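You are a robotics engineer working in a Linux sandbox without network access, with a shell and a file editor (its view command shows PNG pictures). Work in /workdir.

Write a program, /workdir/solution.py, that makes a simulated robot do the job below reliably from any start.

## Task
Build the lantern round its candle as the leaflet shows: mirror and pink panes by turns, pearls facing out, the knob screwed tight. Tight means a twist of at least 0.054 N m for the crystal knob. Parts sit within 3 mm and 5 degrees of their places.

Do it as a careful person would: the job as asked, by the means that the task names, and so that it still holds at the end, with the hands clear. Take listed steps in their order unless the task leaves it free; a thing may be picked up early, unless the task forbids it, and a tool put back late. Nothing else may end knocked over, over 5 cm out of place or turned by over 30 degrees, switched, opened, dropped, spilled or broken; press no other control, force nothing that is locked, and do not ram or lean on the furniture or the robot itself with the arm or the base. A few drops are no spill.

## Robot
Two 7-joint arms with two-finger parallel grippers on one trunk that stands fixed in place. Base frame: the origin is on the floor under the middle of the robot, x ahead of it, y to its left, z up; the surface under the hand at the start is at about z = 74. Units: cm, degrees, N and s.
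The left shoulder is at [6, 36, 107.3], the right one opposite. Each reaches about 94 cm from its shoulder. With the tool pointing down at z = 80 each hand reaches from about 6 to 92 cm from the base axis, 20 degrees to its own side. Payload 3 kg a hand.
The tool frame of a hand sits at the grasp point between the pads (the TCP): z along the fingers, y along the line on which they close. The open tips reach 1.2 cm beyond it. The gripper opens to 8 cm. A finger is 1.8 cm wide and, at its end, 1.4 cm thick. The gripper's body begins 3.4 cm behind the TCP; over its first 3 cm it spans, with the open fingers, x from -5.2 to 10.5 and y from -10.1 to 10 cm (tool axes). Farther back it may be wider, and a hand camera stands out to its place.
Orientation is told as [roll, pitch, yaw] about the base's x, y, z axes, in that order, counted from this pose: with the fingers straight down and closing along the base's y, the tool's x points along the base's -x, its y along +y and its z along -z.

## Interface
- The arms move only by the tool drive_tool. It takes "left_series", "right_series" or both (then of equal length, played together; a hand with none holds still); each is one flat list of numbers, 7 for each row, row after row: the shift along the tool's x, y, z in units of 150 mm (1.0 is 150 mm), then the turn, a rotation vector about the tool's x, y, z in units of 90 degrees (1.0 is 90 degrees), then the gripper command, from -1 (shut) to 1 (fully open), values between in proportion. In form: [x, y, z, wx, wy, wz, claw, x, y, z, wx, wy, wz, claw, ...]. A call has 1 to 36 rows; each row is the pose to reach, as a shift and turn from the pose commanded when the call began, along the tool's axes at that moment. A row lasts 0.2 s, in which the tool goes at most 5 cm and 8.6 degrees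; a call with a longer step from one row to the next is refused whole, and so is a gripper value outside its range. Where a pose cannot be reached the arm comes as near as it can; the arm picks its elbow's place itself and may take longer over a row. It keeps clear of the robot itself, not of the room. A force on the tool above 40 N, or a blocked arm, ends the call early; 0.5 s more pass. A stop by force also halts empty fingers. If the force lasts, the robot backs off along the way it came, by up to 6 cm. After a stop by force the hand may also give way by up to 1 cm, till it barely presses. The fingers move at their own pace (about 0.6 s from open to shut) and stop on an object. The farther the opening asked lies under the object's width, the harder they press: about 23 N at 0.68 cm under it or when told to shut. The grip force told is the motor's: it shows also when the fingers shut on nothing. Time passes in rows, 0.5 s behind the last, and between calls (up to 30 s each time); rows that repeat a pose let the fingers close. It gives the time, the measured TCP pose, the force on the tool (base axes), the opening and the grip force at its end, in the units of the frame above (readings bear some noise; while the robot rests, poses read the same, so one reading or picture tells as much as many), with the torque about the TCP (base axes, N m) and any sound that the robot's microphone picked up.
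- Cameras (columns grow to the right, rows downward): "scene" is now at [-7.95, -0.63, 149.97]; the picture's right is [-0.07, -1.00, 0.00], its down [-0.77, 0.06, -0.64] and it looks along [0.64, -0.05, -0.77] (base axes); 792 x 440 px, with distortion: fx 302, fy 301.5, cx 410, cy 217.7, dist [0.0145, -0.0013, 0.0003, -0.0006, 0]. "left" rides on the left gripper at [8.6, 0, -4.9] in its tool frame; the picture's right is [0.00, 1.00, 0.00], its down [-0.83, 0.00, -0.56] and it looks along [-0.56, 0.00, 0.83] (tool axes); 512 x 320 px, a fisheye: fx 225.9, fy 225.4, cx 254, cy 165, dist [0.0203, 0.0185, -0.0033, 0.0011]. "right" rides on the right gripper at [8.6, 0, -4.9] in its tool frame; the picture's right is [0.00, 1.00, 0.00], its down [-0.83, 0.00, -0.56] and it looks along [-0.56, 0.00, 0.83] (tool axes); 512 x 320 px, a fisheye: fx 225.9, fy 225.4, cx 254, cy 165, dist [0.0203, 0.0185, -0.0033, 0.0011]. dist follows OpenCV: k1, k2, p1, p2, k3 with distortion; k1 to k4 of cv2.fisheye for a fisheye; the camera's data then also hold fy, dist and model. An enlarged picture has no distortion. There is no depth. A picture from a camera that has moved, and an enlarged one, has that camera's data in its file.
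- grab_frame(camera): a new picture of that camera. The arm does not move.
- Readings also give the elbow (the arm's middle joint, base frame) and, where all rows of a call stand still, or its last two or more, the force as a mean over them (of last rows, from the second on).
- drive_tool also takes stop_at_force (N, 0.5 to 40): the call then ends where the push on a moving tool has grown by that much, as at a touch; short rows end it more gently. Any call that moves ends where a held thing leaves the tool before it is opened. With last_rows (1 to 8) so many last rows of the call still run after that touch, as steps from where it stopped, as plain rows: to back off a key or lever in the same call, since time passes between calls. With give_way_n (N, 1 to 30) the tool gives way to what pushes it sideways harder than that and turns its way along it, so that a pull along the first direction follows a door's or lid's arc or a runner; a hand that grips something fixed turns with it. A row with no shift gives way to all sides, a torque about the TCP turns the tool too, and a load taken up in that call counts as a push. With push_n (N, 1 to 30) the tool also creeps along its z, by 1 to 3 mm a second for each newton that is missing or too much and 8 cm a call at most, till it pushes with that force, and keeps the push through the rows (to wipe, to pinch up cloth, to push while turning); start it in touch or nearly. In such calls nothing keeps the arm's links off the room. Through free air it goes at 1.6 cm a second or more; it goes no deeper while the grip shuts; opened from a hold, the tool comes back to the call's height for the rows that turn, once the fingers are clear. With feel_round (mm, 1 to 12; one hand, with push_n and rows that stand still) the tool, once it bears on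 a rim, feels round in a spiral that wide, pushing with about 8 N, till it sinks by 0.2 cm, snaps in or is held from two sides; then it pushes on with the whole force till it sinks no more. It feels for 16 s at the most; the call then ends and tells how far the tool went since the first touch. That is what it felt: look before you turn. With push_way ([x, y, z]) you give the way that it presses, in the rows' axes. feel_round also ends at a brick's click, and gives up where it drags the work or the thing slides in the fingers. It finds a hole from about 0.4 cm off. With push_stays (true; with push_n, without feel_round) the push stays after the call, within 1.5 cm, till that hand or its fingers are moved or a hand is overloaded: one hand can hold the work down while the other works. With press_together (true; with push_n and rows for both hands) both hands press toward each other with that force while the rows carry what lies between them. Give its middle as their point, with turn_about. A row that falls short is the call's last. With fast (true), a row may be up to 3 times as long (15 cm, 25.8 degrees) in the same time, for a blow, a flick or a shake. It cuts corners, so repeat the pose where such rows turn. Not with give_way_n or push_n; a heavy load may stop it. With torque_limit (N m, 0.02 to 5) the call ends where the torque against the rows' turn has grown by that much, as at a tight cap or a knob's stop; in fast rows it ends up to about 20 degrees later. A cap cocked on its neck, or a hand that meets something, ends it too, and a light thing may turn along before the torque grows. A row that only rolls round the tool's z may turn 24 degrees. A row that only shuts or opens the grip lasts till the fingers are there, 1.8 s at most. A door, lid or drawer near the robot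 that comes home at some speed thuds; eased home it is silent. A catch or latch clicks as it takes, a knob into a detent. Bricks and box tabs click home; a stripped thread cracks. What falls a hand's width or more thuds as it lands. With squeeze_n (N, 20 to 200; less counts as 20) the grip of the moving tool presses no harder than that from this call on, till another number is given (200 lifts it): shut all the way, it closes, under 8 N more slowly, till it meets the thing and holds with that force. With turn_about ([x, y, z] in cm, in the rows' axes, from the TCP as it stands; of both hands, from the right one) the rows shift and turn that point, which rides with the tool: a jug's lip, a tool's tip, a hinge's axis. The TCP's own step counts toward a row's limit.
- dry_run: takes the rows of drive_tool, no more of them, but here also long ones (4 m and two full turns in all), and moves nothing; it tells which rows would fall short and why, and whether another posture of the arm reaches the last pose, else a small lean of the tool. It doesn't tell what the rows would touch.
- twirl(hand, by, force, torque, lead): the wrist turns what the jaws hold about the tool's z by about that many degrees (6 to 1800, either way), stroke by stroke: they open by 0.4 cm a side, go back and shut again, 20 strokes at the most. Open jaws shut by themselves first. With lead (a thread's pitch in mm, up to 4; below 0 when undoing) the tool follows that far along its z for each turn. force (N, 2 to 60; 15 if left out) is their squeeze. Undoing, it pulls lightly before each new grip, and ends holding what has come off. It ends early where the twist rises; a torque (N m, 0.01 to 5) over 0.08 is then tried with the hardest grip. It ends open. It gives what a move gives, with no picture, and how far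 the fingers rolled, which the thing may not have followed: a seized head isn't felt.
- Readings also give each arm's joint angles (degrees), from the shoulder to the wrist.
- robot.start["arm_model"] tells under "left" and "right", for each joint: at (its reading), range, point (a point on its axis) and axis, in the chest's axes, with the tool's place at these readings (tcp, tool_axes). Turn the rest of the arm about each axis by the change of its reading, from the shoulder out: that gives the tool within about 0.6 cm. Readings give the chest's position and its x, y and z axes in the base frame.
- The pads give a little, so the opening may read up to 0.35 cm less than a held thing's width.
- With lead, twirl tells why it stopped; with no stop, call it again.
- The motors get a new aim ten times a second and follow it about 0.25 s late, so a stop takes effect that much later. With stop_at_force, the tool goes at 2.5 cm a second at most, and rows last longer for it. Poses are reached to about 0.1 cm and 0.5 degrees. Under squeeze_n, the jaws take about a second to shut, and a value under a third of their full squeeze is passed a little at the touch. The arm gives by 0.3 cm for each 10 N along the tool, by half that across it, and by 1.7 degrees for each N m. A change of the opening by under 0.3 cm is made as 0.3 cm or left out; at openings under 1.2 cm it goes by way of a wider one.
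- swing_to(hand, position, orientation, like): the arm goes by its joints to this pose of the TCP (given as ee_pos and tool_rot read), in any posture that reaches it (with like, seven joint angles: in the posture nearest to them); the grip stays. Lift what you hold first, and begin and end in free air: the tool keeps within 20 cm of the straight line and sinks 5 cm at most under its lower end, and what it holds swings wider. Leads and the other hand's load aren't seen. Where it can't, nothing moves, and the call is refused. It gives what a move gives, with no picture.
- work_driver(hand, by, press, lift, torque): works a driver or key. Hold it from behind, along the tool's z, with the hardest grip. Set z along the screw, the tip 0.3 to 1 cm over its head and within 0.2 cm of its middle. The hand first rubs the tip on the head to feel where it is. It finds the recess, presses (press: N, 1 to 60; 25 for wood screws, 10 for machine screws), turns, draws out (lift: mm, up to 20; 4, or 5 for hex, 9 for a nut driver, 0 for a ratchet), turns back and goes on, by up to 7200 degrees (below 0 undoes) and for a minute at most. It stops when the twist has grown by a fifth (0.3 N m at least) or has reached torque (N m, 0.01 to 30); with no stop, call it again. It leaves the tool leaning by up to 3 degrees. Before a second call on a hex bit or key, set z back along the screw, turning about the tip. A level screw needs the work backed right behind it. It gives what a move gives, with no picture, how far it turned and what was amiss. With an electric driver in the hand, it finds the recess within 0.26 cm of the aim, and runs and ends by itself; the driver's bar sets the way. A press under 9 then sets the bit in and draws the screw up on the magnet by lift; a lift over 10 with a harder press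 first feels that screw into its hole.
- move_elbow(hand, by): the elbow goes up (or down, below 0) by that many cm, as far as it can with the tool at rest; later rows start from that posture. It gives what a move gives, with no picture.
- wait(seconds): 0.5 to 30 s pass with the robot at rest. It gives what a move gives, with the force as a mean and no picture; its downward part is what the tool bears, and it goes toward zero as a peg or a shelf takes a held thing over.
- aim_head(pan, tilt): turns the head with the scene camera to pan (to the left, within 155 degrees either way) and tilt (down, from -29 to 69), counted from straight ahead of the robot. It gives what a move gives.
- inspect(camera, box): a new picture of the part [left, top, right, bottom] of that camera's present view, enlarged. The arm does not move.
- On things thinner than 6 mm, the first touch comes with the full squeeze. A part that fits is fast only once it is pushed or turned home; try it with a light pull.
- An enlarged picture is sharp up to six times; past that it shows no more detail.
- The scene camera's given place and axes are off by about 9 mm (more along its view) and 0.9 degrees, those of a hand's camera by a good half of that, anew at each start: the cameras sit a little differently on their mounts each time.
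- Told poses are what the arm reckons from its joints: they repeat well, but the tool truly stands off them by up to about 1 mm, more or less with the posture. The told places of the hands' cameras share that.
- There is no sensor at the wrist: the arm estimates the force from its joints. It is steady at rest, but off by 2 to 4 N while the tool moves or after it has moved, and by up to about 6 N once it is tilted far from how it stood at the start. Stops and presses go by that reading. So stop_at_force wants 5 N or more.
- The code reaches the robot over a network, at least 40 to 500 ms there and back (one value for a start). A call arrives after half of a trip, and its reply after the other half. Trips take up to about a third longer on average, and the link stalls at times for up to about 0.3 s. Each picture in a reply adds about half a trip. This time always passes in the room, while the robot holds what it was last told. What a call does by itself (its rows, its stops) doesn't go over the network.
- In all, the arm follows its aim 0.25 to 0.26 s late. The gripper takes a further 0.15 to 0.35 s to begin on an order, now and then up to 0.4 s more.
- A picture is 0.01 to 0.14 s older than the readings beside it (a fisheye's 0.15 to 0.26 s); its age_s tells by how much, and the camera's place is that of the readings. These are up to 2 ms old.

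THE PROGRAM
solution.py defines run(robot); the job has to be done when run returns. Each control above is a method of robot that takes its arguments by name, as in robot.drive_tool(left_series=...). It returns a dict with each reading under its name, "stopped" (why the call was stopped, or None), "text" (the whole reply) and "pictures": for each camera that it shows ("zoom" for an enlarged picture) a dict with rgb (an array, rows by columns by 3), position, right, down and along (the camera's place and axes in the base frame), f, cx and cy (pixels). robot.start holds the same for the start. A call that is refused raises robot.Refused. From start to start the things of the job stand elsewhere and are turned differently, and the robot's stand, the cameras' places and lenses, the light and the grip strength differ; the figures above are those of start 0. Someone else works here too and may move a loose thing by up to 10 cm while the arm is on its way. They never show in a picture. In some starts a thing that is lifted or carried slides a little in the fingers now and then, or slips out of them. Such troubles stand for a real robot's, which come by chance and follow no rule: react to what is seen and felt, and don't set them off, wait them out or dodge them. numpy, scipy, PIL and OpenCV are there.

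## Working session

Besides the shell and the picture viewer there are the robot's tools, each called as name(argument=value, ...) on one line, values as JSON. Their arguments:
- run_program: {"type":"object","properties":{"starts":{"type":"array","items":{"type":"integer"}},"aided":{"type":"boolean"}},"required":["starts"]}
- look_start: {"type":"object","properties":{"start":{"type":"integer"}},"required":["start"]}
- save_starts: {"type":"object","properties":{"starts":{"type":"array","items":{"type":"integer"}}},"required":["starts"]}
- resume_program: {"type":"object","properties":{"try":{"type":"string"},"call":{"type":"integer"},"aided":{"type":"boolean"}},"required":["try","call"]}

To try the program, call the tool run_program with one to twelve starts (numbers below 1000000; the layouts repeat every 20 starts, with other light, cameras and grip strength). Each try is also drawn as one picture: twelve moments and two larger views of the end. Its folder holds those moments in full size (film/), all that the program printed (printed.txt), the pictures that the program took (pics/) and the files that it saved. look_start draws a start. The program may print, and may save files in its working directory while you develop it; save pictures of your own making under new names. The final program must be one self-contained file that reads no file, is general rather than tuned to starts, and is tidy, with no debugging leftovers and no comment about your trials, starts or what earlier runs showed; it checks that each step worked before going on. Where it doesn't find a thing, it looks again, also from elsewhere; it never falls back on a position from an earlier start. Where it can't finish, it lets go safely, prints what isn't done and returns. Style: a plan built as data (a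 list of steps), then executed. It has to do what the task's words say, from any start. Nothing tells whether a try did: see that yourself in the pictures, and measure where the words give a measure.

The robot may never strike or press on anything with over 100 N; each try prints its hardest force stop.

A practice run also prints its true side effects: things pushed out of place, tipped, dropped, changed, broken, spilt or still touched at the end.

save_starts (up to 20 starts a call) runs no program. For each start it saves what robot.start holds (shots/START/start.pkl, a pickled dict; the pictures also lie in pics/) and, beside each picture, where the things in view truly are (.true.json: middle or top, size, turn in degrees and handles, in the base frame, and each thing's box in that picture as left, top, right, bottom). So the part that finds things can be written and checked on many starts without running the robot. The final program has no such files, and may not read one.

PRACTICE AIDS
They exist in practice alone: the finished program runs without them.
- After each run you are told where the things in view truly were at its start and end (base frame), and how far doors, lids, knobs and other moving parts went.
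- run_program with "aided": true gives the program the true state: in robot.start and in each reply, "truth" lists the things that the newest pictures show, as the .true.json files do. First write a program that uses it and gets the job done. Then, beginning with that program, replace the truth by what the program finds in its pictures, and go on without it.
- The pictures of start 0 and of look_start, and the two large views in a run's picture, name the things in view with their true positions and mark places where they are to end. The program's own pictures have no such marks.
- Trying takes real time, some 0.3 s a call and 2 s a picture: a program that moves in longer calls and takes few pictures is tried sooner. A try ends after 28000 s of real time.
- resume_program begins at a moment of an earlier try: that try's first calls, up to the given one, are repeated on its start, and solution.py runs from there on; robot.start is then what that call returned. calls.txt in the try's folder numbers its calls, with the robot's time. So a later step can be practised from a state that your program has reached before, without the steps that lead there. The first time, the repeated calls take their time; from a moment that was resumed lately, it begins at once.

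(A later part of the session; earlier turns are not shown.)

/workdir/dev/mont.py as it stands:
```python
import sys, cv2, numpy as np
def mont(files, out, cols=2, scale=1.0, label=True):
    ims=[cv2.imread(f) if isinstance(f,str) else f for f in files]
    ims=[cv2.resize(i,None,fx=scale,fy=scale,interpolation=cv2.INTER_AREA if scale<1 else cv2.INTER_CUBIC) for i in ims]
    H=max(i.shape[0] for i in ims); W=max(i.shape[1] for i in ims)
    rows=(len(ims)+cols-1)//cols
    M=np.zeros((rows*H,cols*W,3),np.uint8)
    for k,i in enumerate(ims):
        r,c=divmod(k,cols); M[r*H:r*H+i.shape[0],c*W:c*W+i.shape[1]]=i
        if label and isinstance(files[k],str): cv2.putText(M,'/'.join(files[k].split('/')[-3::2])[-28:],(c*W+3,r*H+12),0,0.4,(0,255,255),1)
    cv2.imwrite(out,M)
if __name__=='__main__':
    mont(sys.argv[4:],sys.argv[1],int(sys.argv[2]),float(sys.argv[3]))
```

run_program(starts=[4,5,7,11,12,16], aided=true)

```text
start 4: the program ran to its end; ended at 17 s after 14 calls; force stops 0; side effects: none; picture: runs/007_start4/film.png
truly, at the start (base frame, cm): lantern frame middle [48.7, 1.1, 79.0], turned 96.0 degrees; pillar candle middle [44.3, -23.8, 79.3], turned 17.0 degrees; mirror pane middle [52.9, 26.9, 79.9], turned -72.0 degrees; pink pane middle [55.3, 19.2, 79.9], turned -72.0 degrees; mirror pane middle [47.2, 25.1, 79.9], turned -72.0 degrees; pink pane middle [49.6, 17.4, 79.9], turned -72.0 degrees; mirror pane middle [41.5, 23.2, 79.9], turned -72.0 degrees; pink pane middle [43.9, 15.6, 79.9], turned -72.0 degrees; lantern roof middle [58.3, -17.4, 78.5], turned 35.0 degrees; crystal knob middle [41.6, -33.7, 76.2], turned -33.0 degrees; roof stand middle [49.5, -27.0, 74.9], turned -90.0 degrees; pane stand middle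 [48.6, 21.3, 75.3], turned -72.0 degrees; lantern leaflet middle [78.6, 30.7, 87.3], turned -88.0 degrees
truly, at the end (base frame, cm): lantern frame middle [48.7, 1.1, 79.0], turned 96.0 degrees; pillar candle middle [44.3, -23.8, 79.3], turned 17.0 degrees; mirror pane middle [52.9, 26.9, 79.9], turned -72.0 degrees; pink pane middle [55.3, 19.2, 79.9], turned -72.0 degrees; mirror pane middle [47.2, 25.1, 79.9], turned -72.0 degrees; pink pane middle [49.6, 17.4, 79.9], turned -72.0 degrees; mirror pane middle [41.5, 23.2, 79.9], turned -72.0 degrees; pink pane middle [43.9, 15.6, 79.9], turned -72.0 degrees; lantern roof middle [58.3, -17.4, 78.5], turned 35.0 degrees; crystal knob middle [41.6, -33.7, 76.2], turned -33.0 degrees; roof stand middle [49.5, -27.0, 74.9], turned -90.0 degrees; pane stand middle [48.6, 21.3, 75.3], turned -72.0 degrees

start 5: the program ran to its end; ended at 20 s after 14 calls; force stops 0; side effects: none; picture: runs/007_start5/film.png
truly, at the start (base frame, cm): lantern frame middle [58.9, -2.7, 79.0], turned 177.0 degrees; pillar candle middle [52.6, -21.2, 79.3], turned -117.0 degrees; mirror pane middle [60.3, 28.4, 79.9], turned -63.0 degrees; pink pane middle [63.9, 21.3, 79.9], turned -63.0 degrees; mirror pane middle [54.9, 25.7, 79.9], turned -63.0 degrees; pink pane middle [58.6, 18.6, 79.9], turned -63.0 degrees; mirror pane middle [49.6, 23.0, 79.9], turned -63.0 degrees; pink pane middle [53.2, 15.8, 79.9], turned -63.0 degrees; lantern roof middle [68.0, -23.9, 78.7], turned 3.0 degrees; crystal knob middle [50.6, -31.9, 76.8], turned -98.0 degrees; pane stand middle [56.9, 22.2, 75.3], turned -63.0 degrees; lantern leaflet middle [94.0, 25.6, 87.3], turned -94.0 degrees; roof stand middle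 [58.7, -28.0, 74.9], turned -98.0 degrees
truly, at the end (base frame, cm): lantern frame middle [58.9, -2.7, 79.0], turned 177.0 degrees; pillar candle middle [52.6, -21.2, 79.3], turned -117.0 degrees; mirror pane middle [60.3, 28.4, 79.9], turned -63.0 degrees; pink pane middle [63.9, 21.3, 79.9], turned -63.0 degrees; mirror pane middle [54.9, 25.7, 79.9], turned -63.0 degrees; pink pane middle [58.6, 18.6, 79.9], turned -63.0 degrees; mirror pane middle [49.6, 23.0, 79.9], turned -63.0 degrees; pink pane middle [53.2, 15.8, 79.9], turned -63.0 degrees; lantern roof middle [68.0, -23.9, 78.7], turned 3.0 degrees; crystal knob middle [50.6, -31.9, 76.8], turned -98.0 degrees; roof stand middle [58.7, -28.0, 74.9], turned -98.0 degrees

start 7: the program ran to its end; ended at 17 s after 15 calls; force stops 0; side effects: none; picture: runs/007_start7/film.png
truly, at the start (base frame, cm): lantern frame middle [51.3, 1.3, 79.0], turned 117.0 degrees; pillar candle middle [36.5, -18.3, 79.3], turned -89.0 degrees; mirror pane middle [48.5, 28.4, 79.9], turned -109.0 degrees; pink pane middle [45.9, 20.9, 79.9], turned -109.0 degrees; mirror pane middle [42.8, 30.4, 79.9], turned -109.0 degrees; pink pane middle [40.2, 22.8, 79.9], turned -109.0 degrees; mirror pane middle [37.1, 32.4, 79.9], turned -109.0 degrees; pink pane middle [34.5, 24.8, 79.9], turned -109.0 degrees; lantern roof middle [53.1, -17.0, 78.7], turned -15.0 degrees; crystal knob middle [40.8, -24.0, 76.2], turned 173.0 degrees; roof stand middle [44.0, -22.2, 74.9], turned -89.0 degrees; pane stand middle [41.7, 26.6, 75.3], turned -109.0 degrees; lantern leaflet middle [78.7, 20.9, 87.3], turned -88.0 degrees
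truly, at the end (base frame, cm): lantern frame middle [51.3, 1.3, 79.0], turned 117.0 degrees; pillar candle middle [36.5, -18.3, 79.3], turned -89.0 degrees; mirror pane middle [48.5, 28.4, 79.9], turned -109.0 degrees; pink pane middle [45.9, 20.9, 79.9], turned -109.0 degrees; mirror pane middle [42.8, 30.4, 79.9], turned -109.0 degrees; pink pane middle [40.2, 22.8, 79.9], turned -109.0 degrees; mirror pane middle [37.1, 32.4, 79.9], turned -109.0 degrees; pink pane middle [34.5, 24.8, 79.9], turned -109.0 degrees; lantern roof middle [53.1, -17.0, 78.7], turned -15.0 degrees; crystal knob middle [40.8, -24.0, 76.2], turned 173.0 degrees; roof stand middle [44.0, -22.2, 74.9], turned -89.0 degrees; pane stand middle [41.7, 26.6, 75.3], turned -109.0 degrees

start 11: the program ran to its end; ended at 18 s after 15 calls; force stops 0; side effects: none; picture: runs/007_start11/film.png
truly, at the start (base frame, cm): lantern frame middle [57.1, -14.9, 79.0], turned -54.0 degrees; pillar candle middle [40.4, -30.7, 79.3], turned -54.0 degrees; mirror pane middle [56.3, 9.1, 79.9], turned -90.0 degrees; pink pane middle [56.4, 1.1, 79.9], turned -90.0 degrees; mirror pane middle [50.3, 9.0, 79.9], turned -90.0 degrees; pink pane middle [50.4, 1.0, 79.9], turned -90.0 degrees; mirror pane middle [44.3, 9.0, 79.9], turned -90.0 degrees; pink pane middle [44.4, 1.0, 79.9], turned -90.0 degrees; lantern roof middle [57.6, -45.7, 78.6], turned 25.0 degrees; crystal knob middle [42.0, -42.0, 76.8], turned -90.0 degrees; roof stand middle [49.5, -37.0, 74.9], turned -90.0 degrees; lantern leaflet middle [82.1, 13.4, 87.3], turned -85.0 degrees; pane stand middle [50.6, 5.0, 75.3], turned -90.0 degrees
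truly, at the end (base frame, cm): lantern frame middle [57.1, -14.9, 79.0], turned -54.0 degrees; pillar candle middle [40.4, -30.7, 79.3], turned -54.0 degrees; mirror pane middle [56.3, 9.1, 79.9], turned -90.0 degrees; pink pane middle [56.4, 1.1, 79.9], turned -90.0 degrees; mirror pane middle [50.3, 9.0, 79.9], turned -90.0 degrees; pink pane middle [50.4, 1.0, 79.9], turned -90.0 degrees; mirror pane middle [44.3, 9.0, 79.9], turned -90.0 degrees; pink pane middle [44.4, 1.0, 79.9], turned -90.0 degrees; lantern roof middle [57.6, -45.7, 78.6], turned 25.0 degrees; crystal knob middle [42.0, -42.0, 76.8], turned -90.0 degrees; roof stand middle [49.5, -37.0, 74.9], turned -90.0 degrees

start 12: the program ran to its end; ended at 17 s after 15 calls; force stops 0; side effects: none; picture: runs/007_start12/film.png
truly, at the start (base frame, cm): lantern frame middle [54.3, -16.0, 79.0], turned 57.0 degrees; pillar candle middle [41.7, -32.7, 79.3], turned -106.0 degrees; mirror pane middle [54.1, 13.5, 79.9], turned -90.0 degrees; pink pane middle [54.0, 5.5, 79.9], turned -90.0 degrees; mirror pane middle [48.1, 13.5, 79.9], turned -90.0 degrees; pink pane middle [48.0, 5.5, 79.9], turned -90.0 degrees; mirror pane middle [42.1, 13.5, 79.9], turned -90.0 degrees; pink pane middle [42.0, 5.5, 79.9], turned -90.0 degrees; lantern roof middle [57.1, -45.6, 78.8], turned -179.0 degrees; crystal knob middle [46.8, -41.6, 76.2], turned 27.0 degrees; roof stand middle [50.6, -37.1, 74.9], turned -87.0 degrees; pane stand middle [48.3, 9.5, 75.3], turned -90.0 degrees; lantern leaflet middle [78.9, 18.3, 87.3], turned -79.0 degrees
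truly, at the end (base frame, cm): lantern frame middle [54.3, -16.0, 79.0], turned 57.0 degrees; pillar candle middle [41.7, -32.7, 79.3], turned -106.0 degrees; mirror pane middle [54.1, 13.5, 79.9], turned -90.0 degrees; pink pane middle [54.0, 5.5, 79.9], turned -90.0 degrees; mirror pane middle [48.1, 13.5, 79.9], turned -90.0 degrees; pink pane middle [48.0, 5.5, 79.9], turned -90.0 degrees; mirror pane middle [42.1, 13.5, 79.9], turned -90.0 degrees; pink pane middle [42.0, 5.5, 79.9], turned -90.0 degrees; lantern roof middle [57.1, -45.6, 78.8], turned -179.0 degrees; crystal knob middle [46.8, -41.6, 76.2], turned 27.0 degrees; roof stand middle [50.6, -37.1, 74.9], turned -87.0 degrees

start 16: the program ran to its end; ended at 14 s after 14 calls; force stops 0; side effects: none; picture: runs/007_start16/film.png
truly, at the start (base frame, cm): lantern frame middle [72.4, -2.7, 79.0], turned -17.0 degrees; pillar candle middle [55.8, -25.2, 79.3], turned -86.0 degrees; mirror pane middle [68.5, 24.0, 79.9], turned -95.0 degrees; pink pane middle [67.7, 16.1, 79.9], turned -95.0 degrees; mirror pane middle [62.5, 24.6, 79.9], turned -95.0 degrees; pink pane middle [61.8, 16.7, 79.9], turned -95.0 degrees; mirror pane middle [56.6, 25.2, 79.9], turned -95.0 degrees; pink pane middle [55.8, 17.2, 79.9], turned -95.0 degrees; lantern roof middle [68.4, -31.4, 78.8], turned 31.0 degrees; crystal knob middle [56.4, -34.2, 76.8], turned -86.0 degrees; roof stand middle [63.5, -28.8, 74.9], turned -86.0 degrees; pane stand middle [62.3, 20.6, 75.3], turned -95.0 degrees
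truly, at the end (base frame, cm): lantern frame middle [72.4, -2.7, 79.0], turned -17.0 degrees; pillar candle middle [55.8, -25.2, 79.3], turned -86.0 degrees; mirror pane middle [68.5, 24.0, 79.9], turned -95.0 degrees; pink pane middle [67.7, 16.1, 79.9], turned -95.0 degrees; mirror pane middle [62.5, 24.6, 79.9], turned -95.0 degrees; pink pane middle [61.8, 16.7, 79.9], turned -95.0 degrees; mirror pane middle [56.6, 25.2, 79.9], turned -95.0 degrees; pink pane middle [55.8, 17.2, 79.9], turned -95.0 degrees; lantern roof middle [68.4, -31.4, 78.8], turned 31.0 degrees; crystal knob middle [56.4, -34.2, 76.8], turned -86.0 degrees; roof stand middle [63.5, -28.8, 74.9], turned -86.0 degrees
```

```bash
cd /workdir; ls runs; cat runs/007*/printed.txt
```

```text
002_start1
003_start0
004_start0
005_start1
006_start1
007_start11
007_start12
007_start16
007_start4
007_start5
007_start7
```

```bash
cd /workdir && ls && cat build.sh && cat dev/hook.py && cat dev/tools.py
```

```text
__pycache__
build.sh
dev
layouts.txt
m.png
m2.png
m3.png
m_scene.png
pics
runs
shots
solution.py
src
start0
#!/bin/bash
# ./build.sh            -> final solution.py ;  ./build.sh dev [extra.py] -> with logging hook
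cd /workdir
cat src/*.py > dev/lantern.py
if [ "$1" = dev ]; then cat dev/lantern.py $2 dev/hook.py > solution.py; else cp dev/lantern.py solution.py; fi
python3 -m py_compile solution.py && wc -l solution.py


# ================= development hook
import pickle as _pickle, time as _time, traceback as _tb
_run = run
_LOG = []
class _Proxy:
    def __init__(s, r): s._r = r; s.start = r.start; s.Refused = r.Refused; s.n = 0; s.truth = r.start.get('truth')
    def __getattr__(s, name):
        f = getattr(s._r, name)
        def g(**kw):
            s.n += 1
            r = f(**kw)
            q = {k: v for k, v in r.items() if k != 'pictures'}
            q['pictures'] = {c: {k: (cv2.imencode('.png', v)[1] if k == 'rgb' else v) for k, v in p.items()} for c, p in r.get('pictures', {}).items()}
            _LOG.append((name, kw, q))
            if r.get('truth'): s.truth = r['truth']
            if r.get('stopped'): print(f'   [{s.n}] stopped:', r['stopped'])
            extra = [l for l in r.get('text', '').split('\n') if not l.startswith(('time_s', 'left_', 'right_', 'chest', 'head pan', 'left joints allow', 'right joints allow', 'taken')) and 'an f, cx' not in l and l != r.get('stopped')]
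            if extra and name != 'dry_run': print(f'   [{s.n}] {name}:', ' | '.join(extra)[:400])
            return r
        return g
PROXY = None
def run(robot):
    global PROXY
    np.set_printoptions(precision=2, suppress=True, linewidth=170)
    PROXY = _Proxy(robot)
    try:
        _run(PROXY)
    except Exception:
        print(_tb.format_exc())
    finally:
        _pickle.dump((dict(robot.start), _LOG), open('log.pkl', 'wb'))
import sys,pickle,glob,time; sys.path.insert(0,'/workdir/dev')
import numpy as np, cv2
from lantern import *
from mont import mont
np.set_printoptions(precision=2,suppress=True,linewidth=170)
def load(run):
    d=glob.glob(f'/workdir/runs/{run}*')[0]
    start,log=pickle.load(open(d+'/log.pkl','rb'))
    for n,kw,r in log:
        for p in r['pictures'].values(): p['rgb']=cv2.imdecode(p['rgb'],1)
    return start,log
def overlay(view,items,s=1.0,text=''):
    im=cv2.resize(view.rgb[...,::-1],None,fx=s,fy=s,interpolation=cv2.INTER_CUBIC if s>=1 else cv2.INTER_AREA)
    for k,(shape,pose) in enumerate(items):
        for a in view.pixels(view.outline(shape,pose)[1]):
            if np.abs(a).max()<5000: cv2.circle(im,(int(((a[0]+.5)*s-.5)*16),int(((a[1]+.5)*s-.5)*16)),13,[(0,0,255),(0,255,0),(255,0,0),(255,0,255)][k%4],-1,cv2.LINE_AA,4)
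    cv2.putText(im,text,(3,13),0,.45,(0,255,255),1)
    return im
def tpose(truth,name):
    o=[o for o in truth if name in o['name']][0]; return o
```

```bash
cd /workdir && cat src/1_geometry.py src/2_shapes.py
```

```text
"""Build the mirror lantern: candle, three mirror panes, three pink panes, roof, knob.

Parts are found by fitting edge models to enlarged pictures. One hand carries a part while the
other hand's camera checks how it hangs in the fingers and where it has to go.
Units: cm, degrees, N. Poses are 4 x 4 matrices in the base frame.
"""
from dataclasses import dataclass

import cv2
import numpy as np
from scipy.optimize import least_squares
from scipy.spatial.transform import Rotation

# ------------------------------------------------------------------ geometry

X, Y, Z = np.eye(3)
TAN30 = np.tan(np.pi / 6)


def shift(x=0.0, y=0.0, z=0.0):
    matrix = np.eye(4)
    matrix[:3, 3] = x, y, z
    return matrix


def turn(x=0.0, y=0.0, z=0.0):
    """The turn by a rotation vector in degrees."""
    matrix = np.eye(4)
    matrix[:3, :3] = Rotation.from_rotvec([x, y, z], degrees=True).as_matrix()
    return matrix


def nudge(six):
    return shift(*six[:3]) @ turn(*six[3:])


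def six_of(pose):
    return np.r_[pose[:3, 3], Rotation.from_matrix(pose[:3, :3]).as_rotvec(degrees=True)]


def between(first, second):
    """The second pose as seen from the first."""
    return np.linalg.solve(first, second)


def carry(pose, points):
    return np.asarray(points, float) @ pose[:3, :3].T + pose[:3, 3]


def place_of(pose):
    return pose[:3, 3].copy()


def placed(pose, place):
    moved = pose.copy()
    moved[:3, 3] = place
    return moved


def heading(vector):
    return np.degrees(np.arctan2(vector[1], vector[0]))


def toward(angle):
    return turn(z=angle)[:3, 0]


def tilt_of(pose):
    return np.degrees(np.arccos(np.clip(pose[2, 2], -1, 1)))


def wrap(angle, period=360.0):
    return (angle + period / 2) % period - period / 2


def unit(vector):
    return vector / (np.linalg.norm(vector, axis=-1, keepdims=True) + 1e-12)


def grid(centre, reach, cell):
    """Level places round a centre, one to a cell."""
    steps = np.arange(-round(reach / cell), round(reach / cell) + 1) * cell
    return np.array([(x, y, 0) for x in steps for y in steps]) + centre


def prism(outline, low, high):
    """A convex upright solid as rows of outward planes (normal, offset)."""
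    outline = np.array(outline, float)[:, :2]
    sides = np.roll(outline, -1, 0) - outline
    normals = unit(np.c_[sides[:, 1], -sides[:, 0]])
    normals *= np.sign(((outline - outline.mean(0)) * normals).sum(1))[:, None]
    walls = np.c_[normals, np.zeros(len(outline)), (normals * outline).sum(1)]
    return np.r_[walls, [[0, 0, 1, high], [0, 0, -1, -low]]]


def block(x0, x1, y0, y1, z0, z1):
    return prism([(x0, y0), (x1, y0), (x1, y1), (x0, y1)], z0, z1)


def carry_solids(pose, solids):
    turned = [planes[:, :3] @ pose[:3, :3].T for planes in solids]
    return [np.c_[normals, planes[:, 3] + normals @ pose[:3, 3]] for normals, planes in zip(turned, solids)]


def hidden(points, eye, solids):
    """Which points have a solid between themselves and the eye."""
    found = np.zeros(len(points), bool)
    for planes in solids:
        room = planes[:, 3] - 0.03 - points @ planes[:, :3].T
        rate = (eye - points) @ planes[:, :3].T
        cut = room / np.where(np.abs(rate) < 1e-9, 1e-9, rate)
        found |= np.where(rate < 0, cut, 0).max(1) < np.where(rate >= 0, cut, 1).min(1)
    return found


# ------------------------------------------------------------------ the parts

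TABLE = 74.0            # about; the hand cameras measure it
MAT = 1.0               # thickness of the mat under candle, roof and knob
FLOOR = 1.0             # top of the frame's base plate
POST_TOP = 10.0
GROOVE = 4.8            # from the frame's axis to the middle of a pane
CANDLE_RADIUS, CANDLE_HEIGHT = 2.25, 7.15
PANE_WIDTH, PANE_HEIGHT, PANE_THICKNESS = 4.6, 10.6, 0.32
STAND_TOP, STAND_FLOOR = 2.6, 0.6
STAND_SLOTS = [(x, y) for y in (-6, 0, 6) for x in (-4, 4)]
EAVE = 2.8              # the roof's frame lies at its eaves, this far over its foot
BOSS_WIDTH, BOSS_FOOT, BOSS_TOP, STUD_TOP = 2.8, 2.2, 4.0, 4.9
BALL_RADIUS, COLLAR_RADIUS, KNOB_FOOT = 1.37, 0.88, 2.35    # the knob's frame lies in its ball


def circle(radius, z, count):
    angles = np.linspace(0, 2 * np.pi, count, endpoint=False)
    points = np.c_[radius * np.cos(angles), radius * np.sin(angles), np.full(count, float(z))]
    return points, np.c_[-np.sin(angles), np.cos(angles), np.zeros(count)]


def hexagon(apothem, z):
    return circle(apothem / np.cos(np.pi / 6), z, 6)[0]


def rectangle(x, y, width, depth, z):
    return np.array([(x + a * width / 2, y + b * depth / 2, z) for a, b in ((-1, -1), (1, -1), (1, 1), (-1, 1))])


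class Shape:
    """A part's edges in its own frame, and the convex solids that hide some of them.

    An edge sample is a row of point, direction and contrast. Contrast is 1 where the picture
    gets brighter across the edge, -1 where it gets darker and 0 where that is not known.
    """

    def __init__(self):
        self.samples = np.zeros((0, 7))
        self.solids, self.cylinders, self.balls = [], [], []

    @staticmethod
    def rows(points, directions, contrast=0):
        return np.c_[points, np.broadcast_to(directions, points.shape), np.full(len(points), contrast)]

    def line(self, start, end, count, contrast=0):
        start, end = np.array(start, float), np.array(end, float)
        points = start + (0.05 + 0.9 * (np.arange(count)[:, None] + 0.5) / count) * (end - start)
        self.samples = np.r_[self.samples, self.rows(points, unit(end - start), contrast)]

    def loop(self, corners, spacing):
        for start, end in zip(corners, np.roll(corners, -1, 0)):
            self.line(start, end, max(1, round(np.linalg.norm(end - start) / spacing)))

    def ring(self, radius, z, count):
        self.samples = np.r_[self.samples, self.rows(*circle(radius, z, count))]

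    def edges(self, eye):
        """The samples that an eye at this place sees, the outlines of round forms included."""
        rows = [self.samples]
        for radius, low, high, count in self.cylinders:
            spread = np.degrees(np.arccos(min(1, radius / (np.hypot(*eye[:2]) + 1e-9))))
            for side in (spread, -spread):
                foot = radius * toward(heading(eye) + side)
                rows.append(self.rows(foot + np.linspace(low, high, count)[:, None] * Z, Z))
        for centre, radius, count in self.balls:
            sight = unit(eye - centre)
            across = unit(np.cross(sight, X if abs(sight[0]) < 0.9 else Y))
            axes = np.array([across, np.cross(sight, across), sight])
            ahead = radius ** 2 / np.linalg.norm(eye - centre)
            points, directions = circle(np.sqrt(radius ** 2 - ahead ** 2), ahead, count)
            rows.append(self.rows(centre + points @ axes, directions @ axes))
        rows = np.vstack(rows)
        return rows[~hidden(rows[:, :3], eye, self.solids)]


def frame_shape():
    """Six posts on a plate; each post is an inner and an outer lip with a groove between."""
    shape, gap = Shape(), 1.9
    inner, outer = 4.3, 5.305
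    for side in range(6):
        def at(out, along, z, side=side):
            return carry(turn(z=30 + 60 * side), (out, along, z))
        for way in (1, -1):
            for out, count, contrast in ((inner, 3, 1), (4.43, 3, -1), (5.17, 5, 1), (outer, 5, -1)):
                shape.line(at(out, way * gap, POST_TOP), at(out, way * out * TAN30, POST_TOP), count, contrast * way)
            for out, top, count in ((inner, 9.8, 8), (outer, 9.8, 8), (4.615, 9.1, 4), (4.99, 9.1, 4)):
                shape.line(at(out, way * gap, FLOOR + 0.3), at(out, way * gap, top), count)
            shape.line(at(outer, way * gap, FLOOR), at(outer, way * outer * TAN30, FLOOR), 2)
            corners = ((inner, gap), (outer, gap), (outer, outer * TAN30), (inner, inner * TAN30))
            shape.solids.append(prism([at(out, way * along, 0) for out, along in corners], FLOOR, POST_TOP))
        shape.line(at(outer, outer * TAN30, FLOOR + 0.3), at(outer, outer * TAN30, 9.8), 8)
    shape.loop(hexagon(6.0, FLOOR), 0.6)
    shape.ring(2.64, 1.55, 24)
    return shape


def stand_shape():
    shape = Shape()
    shape.loop(rectangle(0, 0, 16, 18, STAND_TOP), 0.5)
    for x, y in STAND_SLOTS:
        shape.loop(rectangle(x, y, 4.72, 0.4, STAND_TOP), 0.8)
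    shape.solids.append(block(-8, 8, -9, 9, 0, STAND_TOP))
    return shape


def candle_shape():
    shape = Shape()
    shape.ring(CANDLE_RADIUS, CANDLE_HEIGHT - 0.03, 48)
    shape.ring(CANDLE_RADIUS - 0.01, 0, 48)
    shape.cylinders.append((CANDLE_RADIUS + 0.01, 0.3, CANDLE_HEIGHT - 0.3, 20))
    shape.solids.append(prism(circle(CANDLE_RADIUS, 0, 16)[0], 0, CANDLE_HEIGHT))
    return shape


def pane_shape(mirror):
    """The pane's frame lies in its middle, x along its width; the pearls are on its -y face."""
    shape = Shape()
    half_x, half_y, half_z = PANE_WIDTH / 2, PANE_THICKNESS / 2, PANE_HEIGHT / 2
    upright = turn(x=90)
    for y in (-half_y, half_y):
        shape.loop(carry(upright, rectangle(0, 0, PANE_WIDTH, PANE_HEIGHT, -y)), 0.4)
        if mirror:
            shape.loop(carry(upright, rectangle(0, 0, PANE_WIDTH - 1.2, PANE_HEIGHT - 1.2, -y)), 0.8)
    if mirror:
        shape.solids.append(block(-half_x, half_x, -half_y, half_y, -half_z, half_z))
    shape.balls += [(np.array([0, -0.06, z]), 0.5, 20) for z in (-1.8, 0, 1.8)]
    return shape


def roof_shape():
    shape = Shape()
    eaves, foot, top = hexagon(5.91, 0), hexagon(BOSS_WIDTH / 2, BOSS_FOOT), hexagon(BOSS_WIDTH / 2, BOSS_TOP)
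    shape.loop(eaves, 0.45)
    shape.loop(foot, 0.45)
    shape.loop(top, 0.25)
    for eave, low, high in zip(eaves, foot, top):
        shape.line(eave, low, 8)
        shape.line(low, high, 4)
        shape.line(eave, eave - 2.0 * Z, 4)
    shape.cylinders.append((0.295, BOSS_TOP + 0.1, STUD_TOP - 0.3, 4))
    slopes = unit(np.cross(np.roll(eaves, -1, 0) - eaves, foot - eaves))
    body = np.r_[prism(eaves, -2.2, BOSS_FOOT), np.c_[slopes, (slopes * eaves).sum(1)]]
    shape.solids += [body, prism(top, BOSS_FOOT, BOSS_TOP)]
    return shape


def knob_shape():
    shape = Shape()
    shape.balls.append((np.zeros(3), BALL_RADIUS, 48))
    shape.cylinders.append((COLLAR_RADIUS, 0.1 - KNOB_FOOT, -1.3, 10))
    shape.ring(COLLAR_RADIUS - 0.01, -KNOB_FOOT, 36)
    corners = unit(np.array([(x, y, z) for x in (-1, 0, 1) for y in (-1, 0, 1) for z in (-1, 0, 1) if x or y or z]))
    shape.solids += [prism(circle(COLLAR_RADIUS, 0, 16)[0], -KNOB_FOOT, -1.0),
                     np.c_[corners, np.full(len(corners), 0.88 * BALL_RADIUS)]]
    return shape


def gripper_solids(opening):
    """Palm, pads and fingers in the tool frame, a little larger than they are."""
    half = opening / 2
    solids = [block(-5.3, 3.0, -10.2, 10.2, -12, -3.3)]
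    for way in (1, -1):
        solids.append(block(-1, 1, way * (half - 0.05), way * (half + 1.55), -0.8, 1.3))
        solids.append(block(-1.1, 1.1, way * (half + 0.8), way * (half + 2.3), -2.0, -0.5))
        solids.append(block(-1.2, 1.2, way * (half + 1.3), way * (half + 2.9), -3.4, -1.5))
    return solids


SHAPES = {"frame": frame_shape(), "stand": stand_shape(), "candle": candle_shape(), "roof": roof_shape(),
          "mirror": pane_shape(True), "pink": pane_shape(False), "knob": knob_shape()}
```

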